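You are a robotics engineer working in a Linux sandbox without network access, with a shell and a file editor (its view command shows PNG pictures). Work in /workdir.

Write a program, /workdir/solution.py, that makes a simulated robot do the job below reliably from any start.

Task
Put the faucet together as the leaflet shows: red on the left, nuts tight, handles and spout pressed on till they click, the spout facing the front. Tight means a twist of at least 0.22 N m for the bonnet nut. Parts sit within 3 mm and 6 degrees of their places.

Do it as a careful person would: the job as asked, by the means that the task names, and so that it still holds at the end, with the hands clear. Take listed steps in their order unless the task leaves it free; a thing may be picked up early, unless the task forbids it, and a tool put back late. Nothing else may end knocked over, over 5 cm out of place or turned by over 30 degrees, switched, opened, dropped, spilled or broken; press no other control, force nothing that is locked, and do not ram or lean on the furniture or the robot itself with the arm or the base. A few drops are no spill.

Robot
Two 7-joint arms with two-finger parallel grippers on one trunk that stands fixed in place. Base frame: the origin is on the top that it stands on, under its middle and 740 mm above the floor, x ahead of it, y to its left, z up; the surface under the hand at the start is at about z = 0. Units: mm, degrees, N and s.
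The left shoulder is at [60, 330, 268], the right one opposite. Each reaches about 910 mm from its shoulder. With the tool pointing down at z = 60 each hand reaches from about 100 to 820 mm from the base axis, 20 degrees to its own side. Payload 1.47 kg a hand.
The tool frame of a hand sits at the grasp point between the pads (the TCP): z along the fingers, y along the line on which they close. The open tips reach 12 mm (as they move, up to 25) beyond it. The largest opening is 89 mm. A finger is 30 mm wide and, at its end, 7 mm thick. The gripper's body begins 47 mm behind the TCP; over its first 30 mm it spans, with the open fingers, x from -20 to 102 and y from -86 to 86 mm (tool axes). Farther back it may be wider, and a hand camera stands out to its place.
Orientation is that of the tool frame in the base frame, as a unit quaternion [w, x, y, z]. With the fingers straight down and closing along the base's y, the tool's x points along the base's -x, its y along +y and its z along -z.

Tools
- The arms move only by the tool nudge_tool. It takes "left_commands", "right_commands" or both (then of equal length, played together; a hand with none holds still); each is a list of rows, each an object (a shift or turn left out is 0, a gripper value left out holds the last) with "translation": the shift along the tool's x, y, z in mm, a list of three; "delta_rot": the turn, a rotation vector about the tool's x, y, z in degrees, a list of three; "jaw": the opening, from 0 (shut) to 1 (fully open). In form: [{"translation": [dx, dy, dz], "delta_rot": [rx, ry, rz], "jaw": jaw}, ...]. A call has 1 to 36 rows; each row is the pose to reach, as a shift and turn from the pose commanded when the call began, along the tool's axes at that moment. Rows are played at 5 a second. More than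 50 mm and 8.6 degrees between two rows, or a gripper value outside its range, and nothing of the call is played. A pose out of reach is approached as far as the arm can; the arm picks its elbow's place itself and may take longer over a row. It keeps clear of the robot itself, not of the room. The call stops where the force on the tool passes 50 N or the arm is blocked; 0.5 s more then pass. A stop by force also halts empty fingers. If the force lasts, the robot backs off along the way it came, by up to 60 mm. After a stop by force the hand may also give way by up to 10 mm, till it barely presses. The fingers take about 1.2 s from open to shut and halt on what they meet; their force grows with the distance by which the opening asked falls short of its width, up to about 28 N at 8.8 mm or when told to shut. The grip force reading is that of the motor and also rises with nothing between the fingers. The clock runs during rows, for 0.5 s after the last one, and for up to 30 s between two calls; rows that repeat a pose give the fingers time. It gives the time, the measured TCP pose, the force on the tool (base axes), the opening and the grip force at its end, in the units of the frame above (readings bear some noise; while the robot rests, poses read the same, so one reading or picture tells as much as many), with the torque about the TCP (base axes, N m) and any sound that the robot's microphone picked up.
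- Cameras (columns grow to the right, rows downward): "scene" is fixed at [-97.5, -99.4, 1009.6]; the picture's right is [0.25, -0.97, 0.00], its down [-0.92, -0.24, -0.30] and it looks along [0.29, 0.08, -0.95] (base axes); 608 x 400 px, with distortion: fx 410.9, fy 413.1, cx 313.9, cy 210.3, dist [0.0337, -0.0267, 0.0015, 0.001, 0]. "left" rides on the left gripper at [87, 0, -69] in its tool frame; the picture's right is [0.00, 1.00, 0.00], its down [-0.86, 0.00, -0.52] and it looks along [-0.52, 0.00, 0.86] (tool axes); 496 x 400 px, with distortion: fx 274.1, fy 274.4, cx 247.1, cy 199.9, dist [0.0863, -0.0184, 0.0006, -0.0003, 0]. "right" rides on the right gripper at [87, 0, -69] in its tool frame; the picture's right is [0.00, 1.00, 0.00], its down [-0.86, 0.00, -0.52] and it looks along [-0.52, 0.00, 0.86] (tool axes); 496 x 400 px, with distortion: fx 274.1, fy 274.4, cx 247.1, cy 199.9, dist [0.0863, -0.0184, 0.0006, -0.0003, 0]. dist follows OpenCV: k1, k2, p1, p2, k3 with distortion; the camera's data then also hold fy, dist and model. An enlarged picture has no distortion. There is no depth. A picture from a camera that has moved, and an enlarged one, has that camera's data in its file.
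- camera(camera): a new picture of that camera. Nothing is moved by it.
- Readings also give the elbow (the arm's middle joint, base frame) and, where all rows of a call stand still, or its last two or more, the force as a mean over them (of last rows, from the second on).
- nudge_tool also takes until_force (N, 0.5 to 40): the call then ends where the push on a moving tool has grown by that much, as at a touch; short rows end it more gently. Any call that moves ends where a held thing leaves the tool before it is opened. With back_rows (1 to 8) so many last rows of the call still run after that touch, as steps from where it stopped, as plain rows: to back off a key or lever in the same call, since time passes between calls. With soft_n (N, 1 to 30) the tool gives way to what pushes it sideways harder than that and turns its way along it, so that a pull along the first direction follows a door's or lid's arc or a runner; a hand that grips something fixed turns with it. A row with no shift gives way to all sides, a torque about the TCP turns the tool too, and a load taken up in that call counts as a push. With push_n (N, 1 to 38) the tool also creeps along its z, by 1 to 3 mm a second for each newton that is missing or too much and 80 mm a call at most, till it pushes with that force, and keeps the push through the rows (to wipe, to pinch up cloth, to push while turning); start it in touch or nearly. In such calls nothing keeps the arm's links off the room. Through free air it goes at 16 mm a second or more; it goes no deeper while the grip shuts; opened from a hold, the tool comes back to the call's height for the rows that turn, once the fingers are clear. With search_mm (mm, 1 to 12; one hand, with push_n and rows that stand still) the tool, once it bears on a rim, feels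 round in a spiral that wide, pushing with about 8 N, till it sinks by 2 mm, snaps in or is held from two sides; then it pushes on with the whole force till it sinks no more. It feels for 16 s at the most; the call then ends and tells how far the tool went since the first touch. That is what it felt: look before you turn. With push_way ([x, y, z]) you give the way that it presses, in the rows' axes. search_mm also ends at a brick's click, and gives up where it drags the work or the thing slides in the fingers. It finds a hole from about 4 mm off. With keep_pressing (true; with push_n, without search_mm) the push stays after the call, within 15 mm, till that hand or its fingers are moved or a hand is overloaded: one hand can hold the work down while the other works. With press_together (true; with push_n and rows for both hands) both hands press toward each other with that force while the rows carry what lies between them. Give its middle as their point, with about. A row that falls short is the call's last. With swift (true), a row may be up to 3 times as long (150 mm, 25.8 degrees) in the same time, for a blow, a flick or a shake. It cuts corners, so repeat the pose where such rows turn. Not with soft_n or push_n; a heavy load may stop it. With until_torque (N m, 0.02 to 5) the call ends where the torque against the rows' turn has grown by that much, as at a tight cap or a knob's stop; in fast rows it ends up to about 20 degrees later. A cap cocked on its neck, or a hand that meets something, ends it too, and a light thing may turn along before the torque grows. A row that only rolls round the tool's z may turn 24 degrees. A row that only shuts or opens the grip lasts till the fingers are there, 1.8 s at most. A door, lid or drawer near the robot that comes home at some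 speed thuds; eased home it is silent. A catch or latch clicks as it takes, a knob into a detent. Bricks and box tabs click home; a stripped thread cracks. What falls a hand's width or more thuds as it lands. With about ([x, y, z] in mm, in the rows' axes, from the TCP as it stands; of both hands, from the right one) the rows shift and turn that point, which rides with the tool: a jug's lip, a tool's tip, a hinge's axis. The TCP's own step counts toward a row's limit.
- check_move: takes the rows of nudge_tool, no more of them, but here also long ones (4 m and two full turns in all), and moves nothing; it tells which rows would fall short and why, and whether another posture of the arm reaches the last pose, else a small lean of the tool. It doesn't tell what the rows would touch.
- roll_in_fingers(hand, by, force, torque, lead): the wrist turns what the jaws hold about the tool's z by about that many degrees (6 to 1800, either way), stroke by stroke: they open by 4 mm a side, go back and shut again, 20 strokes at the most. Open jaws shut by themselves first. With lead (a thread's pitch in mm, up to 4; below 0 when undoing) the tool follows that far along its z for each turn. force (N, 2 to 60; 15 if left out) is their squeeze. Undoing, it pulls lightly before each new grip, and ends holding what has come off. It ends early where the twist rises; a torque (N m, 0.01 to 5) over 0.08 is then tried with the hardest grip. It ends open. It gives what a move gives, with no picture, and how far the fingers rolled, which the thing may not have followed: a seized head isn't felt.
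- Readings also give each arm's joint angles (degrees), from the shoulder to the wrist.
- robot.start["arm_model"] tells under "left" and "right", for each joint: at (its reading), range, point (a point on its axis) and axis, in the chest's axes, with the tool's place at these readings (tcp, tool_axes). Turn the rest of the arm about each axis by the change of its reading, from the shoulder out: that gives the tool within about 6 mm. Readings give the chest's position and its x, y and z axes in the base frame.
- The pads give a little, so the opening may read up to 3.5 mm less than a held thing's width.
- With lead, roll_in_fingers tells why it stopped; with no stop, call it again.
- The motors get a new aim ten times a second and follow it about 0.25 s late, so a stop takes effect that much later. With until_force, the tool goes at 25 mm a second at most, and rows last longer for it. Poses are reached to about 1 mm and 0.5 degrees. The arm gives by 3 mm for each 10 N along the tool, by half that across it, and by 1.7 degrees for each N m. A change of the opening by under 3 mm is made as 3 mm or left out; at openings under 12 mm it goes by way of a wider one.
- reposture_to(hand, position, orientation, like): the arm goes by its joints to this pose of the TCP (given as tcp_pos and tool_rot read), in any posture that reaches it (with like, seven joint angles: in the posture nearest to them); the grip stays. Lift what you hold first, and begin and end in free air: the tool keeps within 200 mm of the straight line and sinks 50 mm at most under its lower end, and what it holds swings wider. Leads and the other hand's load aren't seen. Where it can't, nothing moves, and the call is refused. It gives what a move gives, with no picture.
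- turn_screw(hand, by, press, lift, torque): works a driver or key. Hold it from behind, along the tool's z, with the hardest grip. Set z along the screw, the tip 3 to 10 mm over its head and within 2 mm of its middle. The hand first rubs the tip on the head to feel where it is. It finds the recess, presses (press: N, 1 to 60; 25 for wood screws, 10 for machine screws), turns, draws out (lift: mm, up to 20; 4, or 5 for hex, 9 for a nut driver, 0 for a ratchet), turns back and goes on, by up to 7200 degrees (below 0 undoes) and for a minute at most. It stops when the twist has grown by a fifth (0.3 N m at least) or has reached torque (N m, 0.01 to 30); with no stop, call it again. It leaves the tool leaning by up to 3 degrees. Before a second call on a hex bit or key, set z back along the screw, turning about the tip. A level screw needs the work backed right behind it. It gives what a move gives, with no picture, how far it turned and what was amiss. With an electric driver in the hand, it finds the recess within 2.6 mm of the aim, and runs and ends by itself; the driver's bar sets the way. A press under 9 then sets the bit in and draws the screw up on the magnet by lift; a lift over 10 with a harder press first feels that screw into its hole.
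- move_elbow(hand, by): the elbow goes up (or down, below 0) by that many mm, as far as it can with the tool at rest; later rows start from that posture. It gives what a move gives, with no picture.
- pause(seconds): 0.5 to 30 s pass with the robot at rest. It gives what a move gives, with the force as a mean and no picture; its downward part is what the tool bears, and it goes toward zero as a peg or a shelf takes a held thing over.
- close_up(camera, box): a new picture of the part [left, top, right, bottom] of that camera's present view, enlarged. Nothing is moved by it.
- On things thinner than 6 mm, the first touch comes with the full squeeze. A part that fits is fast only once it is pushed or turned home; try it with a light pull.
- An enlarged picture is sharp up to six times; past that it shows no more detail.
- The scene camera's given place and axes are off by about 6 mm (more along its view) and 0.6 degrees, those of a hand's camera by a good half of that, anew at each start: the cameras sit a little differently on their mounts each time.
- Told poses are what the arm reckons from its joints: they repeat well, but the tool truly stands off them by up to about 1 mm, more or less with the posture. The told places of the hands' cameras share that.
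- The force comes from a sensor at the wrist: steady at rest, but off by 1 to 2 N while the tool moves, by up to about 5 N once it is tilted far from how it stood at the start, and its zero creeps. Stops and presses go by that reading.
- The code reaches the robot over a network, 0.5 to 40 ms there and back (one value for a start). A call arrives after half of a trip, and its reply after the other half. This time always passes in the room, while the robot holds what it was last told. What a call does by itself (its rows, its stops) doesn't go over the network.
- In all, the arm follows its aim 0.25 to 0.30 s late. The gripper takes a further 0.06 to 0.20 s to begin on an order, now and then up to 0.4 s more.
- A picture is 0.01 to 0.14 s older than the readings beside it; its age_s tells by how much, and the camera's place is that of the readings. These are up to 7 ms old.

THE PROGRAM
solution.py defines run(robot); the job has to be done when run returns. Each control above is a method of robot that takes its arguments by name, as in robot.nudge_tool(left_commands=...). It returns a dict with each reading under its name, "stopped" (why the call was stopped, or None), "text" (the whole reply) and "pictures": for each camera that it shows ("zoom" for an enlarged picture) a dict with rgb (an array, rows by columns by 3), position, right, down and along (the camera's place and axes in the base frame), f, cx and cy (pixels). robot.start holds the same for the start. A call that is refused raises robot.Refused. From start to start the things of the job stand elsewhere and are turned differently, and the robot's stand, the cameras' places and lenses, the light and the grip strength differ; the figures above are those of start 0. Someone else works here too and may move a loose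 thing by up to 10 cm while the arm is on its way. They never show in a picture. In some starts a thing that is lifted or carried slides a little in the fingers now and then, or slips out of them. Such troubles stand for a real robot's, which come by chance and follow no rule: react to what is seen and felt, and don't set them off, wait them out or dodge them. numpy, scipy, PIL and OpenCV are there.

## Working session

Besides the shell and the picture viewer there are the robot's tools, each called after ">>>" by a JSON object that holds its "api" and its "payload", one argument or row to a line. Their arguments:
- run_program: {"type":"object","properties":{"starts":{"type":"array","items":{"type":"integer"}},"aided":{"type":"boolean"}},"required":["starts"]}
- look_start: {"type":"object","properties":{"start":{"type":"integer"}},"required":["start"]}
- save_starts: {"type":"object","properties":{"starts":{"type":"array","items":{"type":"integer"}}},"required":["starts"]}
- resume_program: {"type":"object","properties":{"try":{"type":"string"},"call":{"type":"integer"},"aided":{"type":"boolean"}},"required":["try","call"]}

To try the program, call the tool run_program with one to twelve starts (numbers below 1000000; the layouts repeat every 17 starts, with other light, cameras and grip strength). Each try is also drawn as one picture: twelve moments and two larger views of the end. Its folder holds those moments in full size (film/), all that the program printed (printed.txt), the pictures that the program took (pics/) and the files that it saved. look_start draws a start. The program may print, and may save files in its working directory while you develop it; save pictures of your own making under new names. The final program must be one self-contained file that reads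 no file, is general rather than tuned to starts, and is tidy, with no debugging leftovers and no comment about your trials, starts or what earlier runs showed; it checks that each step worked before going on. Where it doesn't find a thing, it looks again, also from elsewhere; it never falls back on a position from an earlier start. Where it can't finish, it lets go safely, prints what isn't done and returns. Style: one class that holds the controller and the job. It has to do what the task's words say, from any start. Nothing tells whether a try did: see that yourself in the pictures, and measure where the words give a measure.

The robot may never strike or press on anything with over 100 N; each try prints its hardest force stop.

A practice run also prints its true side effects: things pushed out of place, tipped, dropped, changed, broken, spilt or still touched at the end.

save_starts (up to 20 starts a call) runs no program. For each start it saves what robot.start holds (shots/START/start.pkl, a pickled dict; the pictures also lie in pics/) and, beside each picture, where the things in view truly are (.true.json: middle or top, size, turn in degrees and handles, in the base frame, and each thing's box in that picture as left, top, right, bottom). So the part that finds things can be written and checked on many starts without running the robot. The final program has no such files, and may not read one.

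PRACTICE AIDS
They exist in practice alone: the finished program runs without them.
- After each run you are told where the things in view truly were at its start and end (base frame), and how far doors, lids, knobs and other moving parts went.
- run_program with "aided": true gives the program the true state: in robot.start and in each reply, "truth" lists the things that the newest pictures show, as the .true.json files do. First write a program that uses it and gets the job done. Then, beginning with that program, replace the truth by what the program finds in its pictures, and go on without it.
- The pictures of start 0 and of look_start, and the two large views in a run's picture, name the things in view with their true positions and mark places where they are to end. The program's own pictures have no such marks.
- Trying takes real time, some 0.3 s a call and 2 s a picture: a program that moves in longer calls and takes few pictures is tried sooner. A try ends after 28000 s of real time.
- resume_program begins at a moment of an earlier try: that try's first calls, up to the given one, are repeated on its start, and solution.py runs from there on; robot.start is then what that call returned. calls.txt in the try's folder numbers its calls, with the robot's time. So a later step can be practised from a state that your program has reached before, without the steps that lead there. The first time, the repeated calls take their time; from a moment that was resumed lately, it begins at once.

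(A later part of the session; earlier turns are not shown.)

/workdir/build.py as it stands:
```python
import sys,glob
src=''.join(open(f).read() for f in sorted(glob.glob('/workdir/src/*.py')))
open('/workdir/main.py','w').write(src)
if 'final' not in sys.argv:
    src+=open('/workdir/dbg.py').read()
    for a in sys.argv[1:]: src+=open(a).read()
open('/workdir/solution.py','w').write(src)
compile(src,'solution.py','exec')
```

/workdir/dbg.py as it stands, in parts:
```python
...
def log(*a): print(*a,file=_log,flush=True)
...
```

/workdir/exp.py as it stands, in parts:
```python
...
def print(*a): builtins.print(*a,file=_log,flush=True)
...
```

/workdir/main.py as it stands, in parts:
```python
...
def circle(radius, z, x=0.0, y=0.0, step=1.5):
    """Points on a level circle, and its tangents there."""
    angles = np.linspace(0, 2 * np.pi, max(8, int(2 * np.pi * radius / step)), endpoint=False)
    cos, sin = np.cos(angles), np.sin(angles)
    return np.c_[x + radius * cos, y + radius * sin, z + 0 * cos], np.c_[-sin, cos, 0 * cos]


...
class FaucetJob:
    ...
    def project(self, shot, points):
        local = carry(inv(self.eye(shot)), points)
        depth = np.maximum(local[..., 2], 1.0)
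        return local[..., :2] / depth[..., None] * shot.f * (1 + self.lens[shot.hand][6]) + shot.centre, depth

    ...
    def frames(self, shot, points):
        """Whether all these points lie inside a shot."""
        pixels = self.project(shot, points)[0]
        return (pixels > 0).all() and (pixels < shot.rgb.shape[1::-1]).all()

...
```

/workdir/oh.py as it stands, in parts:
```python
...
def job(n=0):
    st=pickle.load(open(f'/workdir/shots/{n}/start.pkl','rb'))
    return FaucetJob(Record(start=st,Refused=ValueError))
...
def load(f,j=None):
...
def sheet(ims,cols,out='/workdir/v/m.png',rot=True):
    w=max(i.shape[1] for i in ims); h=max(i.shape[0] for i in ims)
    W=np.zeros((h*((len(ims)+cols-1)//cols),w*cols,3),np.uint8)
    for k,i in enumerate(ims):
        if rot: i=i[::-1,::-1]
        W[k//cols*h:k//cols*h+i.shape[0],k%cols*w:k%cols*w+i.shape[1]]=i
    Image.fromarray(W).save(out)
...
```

>>> {"api": "run_program", "payload": {
  "starts": [85,86,87,88,89,90,91,93],
  "aided": true
}}

```text
start 85: the program ran to its end; ended at 2152 s after 1258 calls; force stops 0; side effects: none; picture: runs/035_start85/film.png
truly, at the start (base frame, mm): hot cartridge middle [284.0, -5.0, 28.0], turned 160.0 degrees; trim bell middle [217.0, 51.0, 18.0], turned -128.0 degrees; cold cartridge middle [161.0, 274.0, 28.0], turned 174.0 degrees; trim bell middle [240.0, -87.0, 18.0], turned -48.0 degrees; spout collar middle [430.0, -221.0, 12.0], turned -44.0 degrees; lift rod middle [327.0, 302.0, 66.0], turned -72.0 degrees; bonnet nut middle [257.0, -159.0, 7.0], turned -119.0 degrees; hot handle middle [369.0, -370.0, 16.0], turned -88.0 degrees; bonnet nut middle [137.0, -233.0, 7.0], turned -98.0 degrees; cold handle middle [344.0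, -281.0, 16.0], turned -123.0 degrees; faucet spout middle [382.0, 207.0, 84.0], turned -72.0 degrees; drilled block middle [375.0, 246.0, 14.0], turned -72.0 degrees; leaflet middle [602.0, -75.0, 133.0], turned -87.0 degrees
truly, at the end (base frame, mm): hot cartridge middle [370.0, 1.0, 73.0], turned 145.0 degrees; trim bell middle [370.0, -101.0, 62.0], turned 7.0 degrees; trim bell middle [371.0, 1.0, 62.0], turned -156.0 degrees; spout collar middle [364.0, -50.0, 56.0], turned 0.0 degrees; lift rod middle [393.0, -50.0, 104.0], turned -81.0 degrees; bonnet nut middle [370.0, -101.0, 68.0], turned 1.0 degrees; hot handle middle [370.0, 1.0, 101.0], turned 0.0 degrees; cold handle middle [370.0, -101.0, 101.0], turned -91.0 degrees; faucet spout middle [324.0, -50.0, 125.0], turned -90.0 degrees
cold cartridge: DROP
cold cartridge: DROP
cold bonnet nut: DROP
hot trim bell: DROP
cold trim bell: DROP
cold trim bell: it is not in the fingers
spout collar: it doesn't go onto its seat
hot handle: it is no longer where it was
The faucet is put together.

start 86: the program ran to its end; ended at 2411 s after 1441 calls; force stops 0; side effects: none; picture: runs/035_start86/film.png
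truly, at the start (base frame, mm): hot cartridge middle [161.0, 191.0, 28.0], turned -126.0 degrees; trim bell middle [508.0, -142.0, 18.0], turned 11.0 degrees; cold cartridge middle [278.0, 162.0, 28.0], turned -174.0 degrees; trim bell middle [238.0, -99.0, 18.0], turned -57.0 degrees; spout collar middle [391.0, -484.0, 12.0], turned -23.0 degrees; lift rod middle [398.0, 244.0, 66.0], turned -79.0 degrees; bonnet nut middle [223.0, -342.0, 7.0], turned -115.0 degrees; hot handle middle [362.0, -407.0, 16.0], turned -89.0 degrees; bonnet nut middle [220.0, -435.0, 7.0], turned 49.0 degrees; cold handle middle [508.0, -365.0, 16.0], turned -85.0 degrees; faucet spout middle [440.0, 142.0, 84.0], turned -79.0 degrees; drilled block middle [438.0, 182.0, 14.0], turned -79.0 degrees
truly, at the end (base frame, mm): trim bell middle [370.0, -201.0, 62.0], turned 41.0 degrees; cold cartridge middle [370.0, -201.0, 73.0], turned 37.0 degrees; trim bell middle [371.0, -100.0, 62.0], turned -58.0 degrees; spout collar middle [363.0, -151.0, 56.0], turned 88.0 degrees; lift rod middle [391.0, -149.0, 104.0], turned -76.0 degrees; bonnet nut middle [370.0, -201.0, 68.0], turned 69.0 degrees; hot handle middle [370.0, -99.0, 101.0], turned 0.0 degrees; cold handle middle [370.0, -201.0, 101.0], turned 0.0 degrees; faucet spout middle [324.0, -149.0, 125.0], turned -91.0 degrees
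hot cartridge: DROP
hot cartridge: DROP
hot cartridge: DROP
cold cartridge: DROP
cold cartridge: DROP
hot bonnet nut: a move ended early: stopped in row 8 (right hand): the held thing left the tool; the commanded pose is now the measured one
hot handle: a move ended early: stopped in row 5 (right hand): the held thing left the tool; the commanded pose is now the measured one
The faucet is put together.

start 87: the program ran to its end; ended at 5722 s after 2195 calls; force stops 0; side effects: none; picture: runs/035_start87/film.png
truly, at the start (base frame, mm): trim bell middle [295.0, -607.0, 18.0], turned 12.0 degrees; cold cartridge middle [289.0, -29.0, 28.0], turned -43.0 degrees; trim bell middle [280.0, -178.0, 18.0], turned 10.0 degrees; spout collar middle [176.0, -264.0, 12.0], turned -78.0 degrees; lift rod middle [373.0, 189.0, 66.0], turned -86.0 degrees; bonnet nut middle [199.0, -388.0, 7.0], turned 56.0 degrees; hot handle middle [404.0, -534.0, 16.0], turned -63.0 degrees; bonnet nut middle [264.0, -453.0, 7.0], turned -106.0 degrees; cold handle middle [498.0, -336.0, 16.0], turned -58.0 degrees; faucet spout middle [403.0, 83.0, 84.0], turned -86.0 degrees; drilled block middle [406.0, 123.0, 14.0], turned -86.0 degrees; leaflet middle [660.0, -306.0, 133.0], turned -92.0 degrees
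truly, at the end (base frame, mm): hot cartridge middle [370.0, -149.0, 73.0], turned 148.0 degrees; trim bell middle [370.0, -251.0, 62.0], turned 116.0 degrees; trim bell middle [370.0, -149.0, 62.0], turned -35.0 degrees; spout collar middle [364.0, -200.0, 56.0], turned -47.0 degrees; lift rod middle [373.0, 189.0, 66.0], turned -86.0 degrees; hot handle middle [551.0, -419.0, 24.0], turned -71.0 degrees; cold handle middle [498.0, -336.0, 16.0], turned -58.0 degrees; faucet spout middle [403.0, 83.0, 84.0], turned -86.0 degrees; head cover middle [405.0, 852.0, 50.0], turned -90.0 degrees; head cover middle [405.0, 907.0, 50.0], turned -90.0 degrees; peg board middle [350.0, 935.0, 10.0], turned -90.0 degrees
hot handle: DROP
hot handle: it is not in sight
hot handle: it is not in sight
hot handle: it is not in sight
hot handle: it is not in sight
hot handle: it is not in sight
hot handle: it is not in sight
hot handle: it is not in sight
Not fitted: hot handle, cold handle, spout, lift rod

start 88: the program ran to its end; ended at 4551 s after 2517 calls; force stops 0; side effects: none; picture: runs/035_start88/film.png
truly, at the start (base frame, mm): hot cartridge middle [314.0, 172.0, 28.0], turned -32.0 degrees; trim bell middle [481.0, -49.0, 18.0], turned 177.0 degrees; cold cartridge middle [462.0, 152.0, 28.0], turned 138.0 degrees; trim bell middle [249.0, -337.0, 18.0], turned -105.0 degrees; spout collar middle [280.0, 20.0, 12.0], turned 173.0 degrees; bonnet nut middle [262.0, -77.0, 7.0], turned -103.0 degrees; hot handle middle [395.0, -263.0, 16.0], turned -79.0 degrees; bonnet nut middle [173.0, -210.0, 7.0], turned -139.0 degrees; cold handle middle [424.0, -140.0, 16.0], turned -101.0 degrees; faucet spout middle [278.0, 285.0, 84.0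], turned -88.0 degrees; leaflet middle [642.0, -74.0, 133.0], turned -88.0 degrees; drilled block middle [282.0, 325.0, 14.0], turned -88.0 degrees
truly, at the end (base frame, mm): hot cartridge middle [370.0, 101.0, 73.0], turned 89.0 degrees; trim bell middle [779.0, 309.0, 22.0], turned -26.0 degrees; cold cartridge middle [370.0, -1.0, 73.0], turned -97.0 degrees; trim bell middle [249.0, -337.0, 18.0], turned -105.0 degrees; spout collar middle [280.0, 20.0, 12.0], turned 173.0 degrees; lift rod middle [253.0, 392.0, 66.0], turned -88.0 degrees; bonnet nut middle [370.0, -1.0, 68.0], turned -88.0 degrees; hot handle middle [395.0, -263.0, 16.0], turned -79.0 degrees; cold handle middle [424.0, -140.0, 16.0], turned -101.0 degrees; faucet spout middle [278.0, 285.0, 84.0], turned -88.0 degrees
cold cartridge: a move ended early: stopped in row 12 (right hand): the held thing left the tool; the commanded pose is now the measured one
cold cartridge: a move ended early: stopped in row 6 (right hand): the held thing left the tool; the commanded pose is now the measured one
cold cartridge: a move ended early: stopped in row 6 (left hand): the held thing left the tool; the commanded pose is now the measured one
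hot trim bell: a move ended early: stopped in row 9 (left hand): the held thing left the tool; the commanded pose is now the measured one
hot trim bell: DROP
hot trim bell: it is not in sight
hot trim bell: it is not in sight
hot trim bell: it is no longer where it was
hot trim bell: it is not in sight
hot trim bell: it is not in sight
hot trim bell: it is not in sight
Not fitted: hot trim bell, cold trim bell, spout collar, hot handle, cold handle, spout, lift rod

start 89: the program ran to its end; ended at 2499 s after 1280 calls; force stops 0; side effects: none; picture: runs/035_start89/film.png
truly, at the start (base frame, mm): hot cartridge middle [417.0, 52.0, 28.0], turned -73.0 degrees; trim bell middle [180.0, 9.0, 18.0], turned -58.0 degrees; cold cartridge middle [256.0, -39.0, 28.0], turned 172.0 degrees; trim bell middle [448.0, -14.0, 18.0], turned 110.0 degrees; spout collar middle [118.0, -133.0, 12.0], turned 102.0 degrees; lift rod middle [380.0, 382.0, 66.0], turned -122.0 degrees; bonnet nut middle [265.0, -195.0, 7.0], turned -68.0 degrees; hot handle middle [435.0, -302.0, 16.0], turned 90.0 degrees; bonnet nut middle [317.0, -275.0, 7.0], turned -77.0 degrees; cold handle middle [343.0, -199.0, 16.0], turned -59.0 degrees; faucet spout middle [342.0, 279.0, 84.0], turned -122.0 degrees; leaflet middle [611.0, 75.0, 133.0], turned -87.0 degrees; drilled block middle [368.0, 310.0, 14.0], turned -122.0 degrees
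truly, at the end (base frame, mm): hot cartridge middle [320.0, 51.0, 73.0], turned -58.0 degrees; trim bell middle [731.0, 305.0, 18.0], turned 52.0 degrees; cold cartridge middle [320.0, -51.0, 73.0], turned -144.0 degrees; trim bell middle [320.0, 51.0, 62.0], turned -147.0 degrees; lift rod middle [380.0, 382.0, 66.0], turned -122.0 degrees; hot handle middle [435.0, -302.0, 16.0], turned 90.0 degrees; cold handle middle [343.0, -199.0, 16.0], turned -59.0 degrees; faucet spout middle [342.0, 279.0, 84.0], turned -122.0 degrees
hot trim bell: DROP
hot trim bell: a move ended early: stopped in row 6 (left hand): the held thing left the tool; the commanded pose is now the measured one
hot trim bell: DROP
cold trim bell: DROP
cold trim bell: a move ended early: stopped in row 8 (left hand): the held thing left the tool; the commanded pose is now the measured one
cold trim bell: DROP
cold trim bell: it is not in sight
cold trim bell: it is not in sight
cold trim bell: neither hand can get at it
cold trim bell: neither hand can get at it
cold trim bell: neither hand can get at it
Not fitted: cold trim bell, spout collar, hot handle, cold handle, spout, lift rod

start 90: the program ran to its end; ended at 2026 s after 1115 calls; force stops 0; side effects: none; picture: runs/035_start90/film.png
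truly, at the start (base frame, mm): hot cartridge middle [224.0, 58.0, 28.0], turned 104.0 degrees; trim bell middle [425.0, -8.0, 18.0], turned -170.0 degrees; cold cartridge middle [419.0, 278.0, 28.0], turned 7.0 degrees; trim bell middle [26.0, -190.0, 18.0], turned 107.0 degrees; spout collar middle [509.0, -361.0, 12.0], turned -164.0 degrees; lift rod middle [194.0, 376.0, 66.0], turned -66.0 degrees; bonnet nut middle [342.0, -234.0, 7.0], turned -89.0 degrees; hot handle middle [384.0, -332.0, 16.0], turned -150.0 degrees; bonnet nut middle [122.0, -188.0, 7.0], turned 133.0 degrees; cold handle middle [478.0, -203.0, 16.0], turned -90.0 degrees; faucet spout middle [258.0, 287.0, 84.0], turned -66.0 degrees; leaflet middle [592.0, 89.0, 133.0], turned -86.0 degrees; drilled block middle [247.0, 326.0, 14.0], turned -66.0 degrees
truly, at the end (base frame, mm): trim bell middle [320.0, 50.0, 62.0], turned 131.0 degrees; cold cartridge middle [320.0, -51.0, 73.0], turned 112.0 degrees; trim bell middle [320.0, -51.0, 62.0], turned -73.0 degrees; spout collar middle [313.0, 0.0, 56.0], turned -78.0 degrees; lift rod middle [343.0, 0.0, 104.0], turned -89.0 degrees; bonnet nut middle [320.0, 51.0, 68.0], turned -89.0 degrees; hot handle middle [320.0, 51.0, 101.0], turned -89.0 degrees; cold handle middle [320.0, -51.0, 101.0], turned 0.0 degrees; faucet spout middle [274.0, 0.0, 125.0], turned -90.0 degrees
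cold cartridge: DROP
hot trim bell: DROP
spout collar: DROP
spout collar: DROP
cold handle: DROP
The faucet is put together.

start 91: the program ran to its end; ended at 2463 s after 1365 calls; force stops 0; side effects: none; picture: runs/035_start91/film.png
truly, at the start (base frame, mm): hot cartridge middle [199.0, 456.0, 28.0], turned 149.0 degrees; trim bell middle [430.0, -328.0, 18.0], turned 150.0 degrees; cold cartridge middle [358.0, 212.0, 28.0], turned -103.0 degrees; trim bell middle [128.0, -218.0, 18.0], turned -81.0 degrees; spout collar middle [316.0, -339.0, 12.0], turned -112.0 degrees; lift rod middle [196.0, 343.0, 66.0], turned -74.0 degrees; bonnet nut middle [175.0, -34.0, 7.0], turned 96.0 degrees; hot handle middle [333.0, -253.0, 16.0], turned -91.0 degrees; bonnet nut middle [218.0, -105.0, 7.0], turned -91.0 degrees; cold handle middle [456.0, -124.0, 16.0], turned -109.0 degrees; faucet spout middle [247.0, 246.0, 84.0], turned -74.0 degrees; drilled block middle [241.0, 286.0, 14.0], turned -74.0 degrees; leaflet middle [659.0, 23.0, 133.0], turned -91.0 degrees
truly, at the end (base frame, mm): trim bell middle [371.0, 101.0, 62.0], turned -162.0 degrees; cold cartridge middle [370.0, -1.0, 73.0], turned -133.0 degrees; trim bell middle [371.0, -1.0, 62.0], turned 153.0 degrees; spout collar middle [363.0, 49.0, 56.0], turned -35.0 degrees; lift rod middle [391.0, 48.0, 104.0], turned -91.0 degrees; hot handle middle [370.0, 101.0, 101.0], turned 0.0 degrees; cold handle middle [370.0, -1.0, 101.0], turned -90.0 degrees; faucet spout middle [324.0, 50.0, 125.0], turned -89.0 degrees
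hot trim bell: DROP
hot trim bell: a move ended early: stopped in row 7 (right hand): the held thing left the tool; the commanded pose is now the measured one
cold trim bell: DROP
cold trim bell: DROP
cold trim bell: DROP
spout: DROP
spout: a move ended early: stopped in row 11 (left hand): the held thing left the tool; the commanded pose is now the measured one
The faucet is put together.

start 93: the program ran to its end; ended at 2231 s after 1533 calls; force stops 0; side effects: none; picture: runs/035_start93/film.png
truly, at the start (base frame, mm): hot cartridge middle [366.0, 144.0, 28.0], turned 145.0 degrees; trim bell middle [295.0, 14.0, 18.0], turned 59.0 degrees; cold cartridge middle [196.0, -19.0, 28.0], turned -109.0 degrees; trim bell middle [445.0, -487.0, 18.0], turned 32.0 degrees; spout collar middle [273.0, -94.0, 12.0], turned -175.0 degrees; lift rod middle [205.0, 239.0, 66.0], turned -86.0 degrees; bonnet nut middle [195.0, -112.0, 7.0], turned -97.0 degrees; hot handle middle [399.0, -392.0, 16.0], turned -70.0 degrees; bonnet nut middle [374.0, -234.0, 7.0], turned -80.0 degrees; cold handle middle [539.0, -252.0, 16.0], turned -98.0 degrees; faucet spout middle [235.0, 133.0, 84.0], turned -86.0 degrees; leaflet middle [568.0, 58.0, 133.0], turned -88.0 degrees; drilled block middle [237.0, 173.0, 14.0], turned -86.0 degrees
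truly, at the end (base frame, mm): hot cartridge middle [370.0, 1.0, 73.0], turned 127.0 degrees; trim bell middle [371.0, 1.0, 62.0], turned 179.0 degrees; spout collar middle [363.0, -50.0, 56.0], turned -149.0 degrees; lift rod middle [394.0, -52.0, 104.0], turned -60.0 degrees; hot handle middle [370.0, 1.0, 101.0], turned 0.0 degrees; bonnet nut middle [370.0, 1.0, 68.0], turned -44.0 degrees; cold handle middle [370.0, -101.0, 101.0], turned -90.0 degrees; faucet spout middle [324.0, -49.0, 125.0], turned -92.0 degrees
cold cartridge: DROP
cold cartridge: DROP
cold cartridge: a move ended early: stopped in row 6 (right hand): the held thing left the tool; the commanded pose is now the measured one
cold cartridge: a move ended early: stopped in row 13 (left hand): the held thing left the tool; the commanded pose is now the measured one
cold cartridge: DROP
cold cartridge: DROP
cold cartridge: DROP
hot bonnet nut: it is no longer where it was
spout: a move ended early: stopped in row 6 (right hand): the held thing left the tool; the commanded pose is now the measured one
The faucet is put together.
```

```bash
cd /workdir; for n in 87 88 89; do echo "=== $n"; grep -A3 "^ survey" runs/035_start$n/log.txt; done; tac runs/035_start88/log.txt | awk '{print} /FORCED DROP/{exit}' | tac | grep -v '^   [#sc]\|^ locate' | cut -c1-170 | head -40;  tac runs/035_start89/log.txt | awk '{print} /FORCED DROP/{exit}' | tac | grep -v '^   [#sc]\|^ locate' | cut -c1-170 | head -50
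```

```text
=== 87
 survey [ -50. -790.    0.  780.  450.    0.]
     faucet body [369.6,-200.6,0.0][0.0,0.0,-0.0]
     leaflet [565.8,-299.1,0.0][0.0,0.0,-2.0]
     drilled block [406.8,123.3,0.0][0.0,0.0,-86.2]
=== 88
 survey [ -50. -530.    0.  780.  690.    0.]
     faucet body [370.4,49.6,0.0][0.0,0.0,0.1]
     leaflet [548.1,-76.0,0.0][0.0,0.0,1.0]
     drilled block [284.6,323.7,0.0][0.0,0.0,-88.4]
=== 89
 survey [-100. -580.    0.  730.  640.    0.]
     faucet body [319.8,-0.3,0.0][0.0,0.0,0.1]
     leaflet [514.8,69.5,0.0][0.0,0.0,3.0]
     drilled block [368.1,308.8,0.0][0.0,0.0,-122.0]
==== FORCED DROP hot trim bell 8 11
 !leave: DROP
 !install: DROP
 recover ok (4.4s)
 fallen_pose hot trim bell [430. -28.   8.] 0.09 [453.4,-26.4,46.7][-172.3,62.4,15.2] (4.2s)
 fallen_pose hot trim bell [430.  96.   8.] 0.12 [416.1,105.7,42.0][171.3,11.7,-168.6] (5.1s)
 fallen_pose hot trim bell [430.  32.   8.] 0.08 [435.9,36.4,52.8][168.5,7.6,92.9] (7.9s)
 fallen_pose hot trim bell [430. -24.   8.] 0.28 [456.1,-31.7,37.2][159.7,84.5,-20.6] (10.4s)
 fallen_pose hot trim bell [430.   8.  40.] 0.00 None (4.6s)
 fallen_pose hot trim bell [426.  40.  72.] 0.18 [412.2,66.2,62.7][20.5,-3.1,2.8] (4.0s)
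 fallen_pose hot trim bell [430.  64.  24.] 0.00 None (3.7s)
 fallen_pose hot trim bell [430. -20.  24.] 0.17 [437.2,-9.7,41.5][58.6,85.7,-124.7] (3.6s)
 fallen_pose hot trim bell [430.  12.  16.] 0.25 [428.9,5.8,27.5][46.0,85.9,-141.0] (3.7s)
 fallen_pose hot trim bell [330.42  17.52  64.  ] 0.21 [348.1,20.9,73.2][-156.2,76.5,22.5] (12.0s)
 fallen_pose hot trim bell [402.3   93.63  65.57] 0.28 [424.5,99.6,71.7][100.5,69.9,-82.0] (5.9s)
 fallen_pose hot trim bell [621.06  97.29  32.64] 0.00 None (2.9s)
 fallen_pose hot trim bell [576.44 132.52  31.11] 0.21 [572.7,123.7,37.0][165.6,25.4,-170.4] (6.3s)
 fallen_pose hot trim bell [ 715.61 -277.12   24.06] 0.11 [721.3,-260.8,7.2][16.9,-3.3,1.4] (5.8s)
 fallen_pose hot trim bell [ 699.12 -249.4    32.64] 0.08 [671.9,-265.1,37.8][-172.3,26.3,170.6] (3.3s)
 fallen_pose hot trim bell [332.88 246.55  48.  ] 0.29 [322.7,230.7,26.7][-61.9,72.9,25.9] (5.7s)
 fallen_pose hot trim bell [338.76 326.73  49.76] 0.18 [317.8,311.1,63.0][-172.3,34.4,-124.7] (5.7s)
 !seek: it is not in sight
 !install: it is not in sight
 recover ok (1.9s)
 fallen_pose hot trim bell [434. -12.   8.] 0.27 [418.5,-19.1,5.6][9.5,4.4,-1.9] (8.1s)
 fallen_pose hot trim bell [434.  24.   8.] 0.23 [457.9,40.6,34.8][-166.7,70.2,14.2] (11.8s)
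 fallen_pose hot trim bell [434.  80.   8.] 0.16 [452.2,84.7,52.5][171.4,64.4,-9.9] (8.6s)
 fallen_pose hot trim bell [430. -28.  24.] 0.20 [437.6,-12.1,40.3][-31.0,88.1,144.7] (8.6s)
 fallen_pose hot trim bell [430.   4.   8.] 0.00 None (7.4s)
 fallen_pose hot trim bell [430.  76.   8.] 0.17 [451.9,83.5,52.5][-179.0,65.3,-3.4] (5.3s)
 fallen_pose hot trim bell [430. -16.  16.] 0.08 [443.4,-25.4,62.5][-169.7,12.9,79.7] (10.3s)
 fallen_pose hot trim bell [430.  72.   8.] 0.16 [432.0,86.9,40.4][44.7,84.8,-137.9] (6.5s)
 fallen_pose hot trim bell [430.  16.  40.] 0.10 [434.3,21.2,67.0][170.3,10.6,72.9] (4.5s)
 fallen_pose hot trim bell [398.08  64.98  72.75] 0.24 [403.6,67.8,76.9][-110.9,52.6,86.2] (3.7s)
 fallen_pose hot trim bell [370.08  56.99  96.64] 0.38 [374.6,44.7,65.9][5.7,2.2,2.0] (5.6s)
 fallen_pose hot trim bell [621.06  97.29  32.64] 0.12 [641.6,82.4,58.5][-176.6,7.1,40.7] (3.0s)
 fallen_pose hot trim bell [644.5  129.71  31.76] 0.32 [658.1,107.2,31.3][-114.1,7.8,-1.8] (3.2s)
 fallen_pose hot trim bell [ 715.61 -277.12   24.06] 0.22 [707.4,-257.7,31.8][148.7,52.1,71.7] (3.0s)
 fallen_pose hot trim bell [ 699.12 -249.4    32.64] 0.20 [715.5,-245.3,9.3][-28.7,-8.2,8.2] (4.2s)
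 fallen_pose hot trim bell [321.02 246.87  49.95] 0.29 [326.6,226.8,39.0][-148.6,83.9,-56.7] (3.1s)
==== FORCED DROP cold trim bell 11 31
 !leave: DROP
 !install: DROP
 recover ok (3.5s)
 fallen_pose cold trim bell [382. -44.  16.] 0.22 [403.2,-53.5,44.4][-156.0,70.5,25.5] (4.9s)
 fallen_pose cold trim bell [382. -12.  32.] 0.30 [367.7,-18.7,10.8][1.7,3.2,5.3] (3.4s)
 fallen_pose cold trim bell [382. -76.   8.] 0.22 [403.5,-58.4,43.1][169.0,73.8,-11.4] (3.3s)
 fallen_pose cold trim bell [382.  -4.   8.] 0.25 [406.6,-2.9,37.4][99.8,53.4,-81.8] (3.8s)
 fallen_pose cold trim bell [382. -48.  24.] 0.29 [369.8,-37.8,12.2][4.5,-10.9,8.1] (7.4s)
 fallen_pose cold trim bell [382.  84.   8.] 0.26 [369.8,83.5,6.7][-9.4,5.9,9.7] (6.3s)
 fallen_pose cold trim bell [331.25 242.1   48.  ] 0.00 None (5.0s)
 fallen_pose cold trim bell [397.38 356.4   58.64] 0.16 [401.0,343.3,40.4][85.5,53.0,-127.7] (3.0s)
 fallen_pose cold trim bell [624.   279.53  31.89] 0.29 [637.4,253.2,21.3][-162.6,64.4,-67.5] (6.8s)
 fallen_pose cold trim bell [593.71 245.9   32.64] 0.00 None (5.2s)
 fallen_pose cold trim bell [319.72  51.71  66.87] 0.00 None (10.7s)
 fallen_pose cold trim bell [323.83   3.72  96.64] 0.21 [321.0,-2.2,73.3][-13.3,17.1,-15.3] (7.0s)
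 fallen_pose cold trim bell [ 577.44 -131.47   24.06] 0.00 None (7.7s)
 fallen_pose cold trim bell [ 557.47 -132.52   24.06] 0.40 [547.6,-99.5,20.1][-115.4,81.9,162.0] (3.3s)
 !seek: it is not in sight
 !install: it is not in sight
 recover ok (1.9s)
 fallen_pose cold trim bell [382. -40.   8.] 0.21 [404.0,-50.6,41.8][-165.5,71.0,15.8] (5.2s)
 fallen_pose cold trim bell [382.  -8.  24.] 0.31 [368.0,-19.3,10.6][1.0,2.4,5.7] (5.1s)
 fallen_pose cold trim bell [382. -72.   8.] 0.22 [403.6,-57.9,43.5][177.7,72.5,-2.7] (9.0s)
 fallen_pose cold trim bell [382. -16.  16.] 0.20 [405.0,-3.9,40.5][163.3,69.5,-17.3] (6.4s)
 fallen_pose cold trim bell [382.  72.  16.] 0.28 [405.1,79.9,43.3][-179.7,81.0,0.2] (6.7s)
 fallen_pose cold trim bell [382.  20.   8.] 0.24 [402.6,36.5,47.9][174.0,71.1,-5.7] (7.7s)
 fallen_pose cold trim bell [366.08 291.36  56.09] 0.22 [371.4,295.4,33.7][-10.0,-17.6,-15.9] (4.5s)
 fallen_pose cold trim bell [439.77 311.59  50.06] 0.00 None (3.3s)
 fallen_pose cold trim bell [624.   279.53  31.89] 0.31 [666.3,255.1,22.0][-156.6,62.8,-60.9] (6.3s)
 fallen_pose cold trim bell [597.71 246.11  32.64] 0.07 [607.8,229.6,23.6][-31.3,-15.0,2.6] (2.9s)
 fallen_pose cold trim bell [319.72  51.71  66.87] 0.00 None (4.0s)
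 fallen_pose cold trim bell [323.83   3.72  96.64] 0.23 [325.8,7.3,72.1][6.9,10.7,9.5] (3.7s)
 fallen_pose cold trim bell [ 585.43 -131.05   24.06] 0.17 [560.3,-112.4,50.9][-172.9,22.7,138.4] (3.0s)
 fallen_pose cold trim bell [ 557.47 -132.52   24.06] 0.40 [548.2,-100.3,17.9][-114.4,86.0,160.4] (4.7s)
 !seek: it is not in sight
 !install: it is not in sight
 recover ok (2.3s)
 fallen_pose cold trim bell [728.81 303.47  20.  ] 0.89 [730.8,303.0,0.6][-0.2,-0.4,2.1] (2.8s)
 seek ok (48.3s)
 choose none (0.1s)
 choose none (0.1s)
 choose none (0.2s)
 choose none (0.2s)
 !install: neither hand can get at it
 recover ok (17.2s)
 choose none (0.1s)
 choose none (0.2s)
 choose none (0.2s)
 choose none (0.2s)
```

```bash
cd /workdir && python3 - <<'E'
from oh import *
ims=[]
for n,pt in ((87,(551,-419,24)),(88,(779,309,22)),(89,(731,305,18))):
    j=job(n%17); got=[]
    L=open(f'runs/035_start{n}/log.txt').read().rsplit('FORCED DROP',1)[1]
    import re
    for name in re.findall(r'shot (s\d+_(?:glance|examine)\S*)',L):
        s=load(f'runs/035_start{n}/{name}',j)
        if j.frames(s,np.array([pt],float)):
            got.append(name[:8])
            if len(got) in (1,2,4):
                im=s.rgb.copy(); q=j.project(s,np.array(pt,float))[0]; cv2.circle(im,(int(q[0]),int(q[1])),35,(255,0,255),1); ims.append(im)
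    print(n,got[:40])
sheet(ims,3)
E
```

```text
87 ['s119_gla', 's121_gla', 's122_gla', 's124_exa', 's125_exa', 's126_exa', 's137_gla', 's145_gla', 's150_gla', 's161_exa', 's162_exa', 's163_exa', 's164_exa', 's165_exa', 's166_exa', 's220_gla', 's222_gla', 's223_gla', 's225_exa', 's226_exa', 's227_exa', 's238_gla', 's247_gla', 's251_gla', 's260_exa', 's261_exa', 's262_exa', 's263_exa', 's264_exa', 's265_exa', 's318_gla', 's320_gla', 's321_gla', 's323_exa', 's324_exa', 's325_exa', 's335_gla', 's345_gla', 's348_gla', 's359_exa']
88 ['s168_gla', 's300_gla', 's441_gla', 's584_gla', 's715_gla', 's845_gla']
89 ['s167_gla', 's170_gla', 's278_gla', 's281_gla', 's388_gla', 's391_gla', 's393_exa', 's394_exa', 's395_exa']
```

View /workdir/v/m.png

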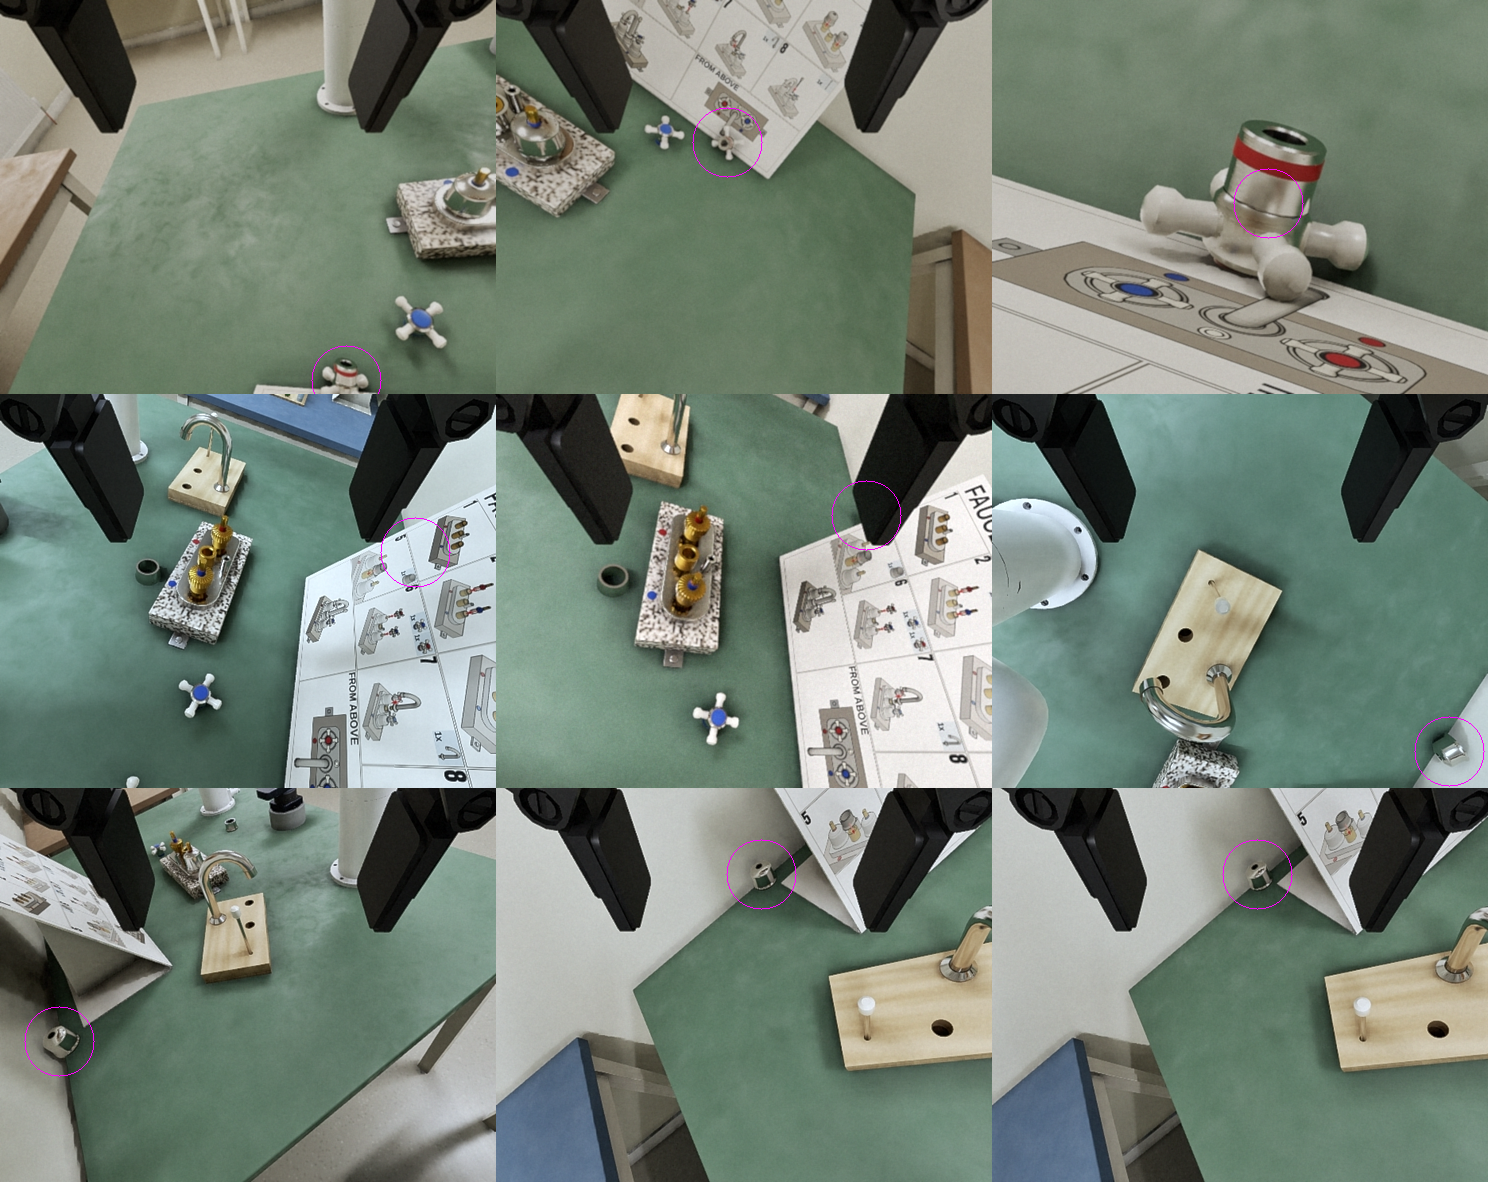

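```bash
cd /workdir && python3 build.py final && wc solution.py && ls
```

```text
 1769 11779 97715 solution.py
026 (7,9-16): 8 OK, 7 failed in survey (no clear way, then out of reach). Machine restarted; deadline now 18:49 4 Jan
fixed calibrate views (lean when far), lift(), arm_clear lenient (16:00 3 Jan)
sunflower probes + hemmed; recover re-squeezes first. run 027 = 51..59 aided
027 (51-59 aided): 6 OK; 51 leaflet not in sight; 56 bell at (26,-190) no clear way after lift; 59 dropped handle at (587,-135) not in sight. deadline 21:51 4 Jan
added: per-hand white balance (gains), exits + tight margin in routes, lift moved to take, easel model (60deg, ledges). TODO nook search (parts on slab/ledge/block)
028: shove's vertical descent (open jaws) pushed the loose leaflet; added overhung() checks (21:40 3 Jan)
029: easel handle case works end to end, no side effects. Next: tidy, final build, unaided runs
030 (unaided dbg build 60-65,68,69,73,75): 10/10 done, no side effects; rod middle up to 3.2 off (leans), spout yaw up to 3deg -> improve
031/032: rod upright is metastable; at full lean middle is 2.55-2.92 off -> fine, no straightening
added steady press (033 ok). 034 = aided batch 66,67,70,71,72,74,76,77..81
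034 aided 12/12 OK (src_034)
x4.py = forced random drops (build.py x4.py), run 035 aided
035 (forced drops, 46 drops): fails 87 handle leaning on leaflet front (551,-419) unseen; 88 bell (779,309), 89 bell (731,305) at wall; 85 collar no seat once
build.py
dbg.py
dims.py
e1.py
e2.py
e_collect.py
ed.py
exp.py
lg.sh
lib.py
main.py
mont.py
off.py
oh.py
pics
res.py
runs
shots
sm.sh
solution.py
src
src_026
src_028
src_030
src_034
st.py
start0
t1.py
t10.py
t11.py
t12.py
t13.py
t14.py
t15.py
t2.py
t3.py
t4.py
t5.py
t6.py
t7.py
t8.py
t9.py
v
vis0.py
x0.npy
x1.py
x2.py
x3.py
x4.py
```

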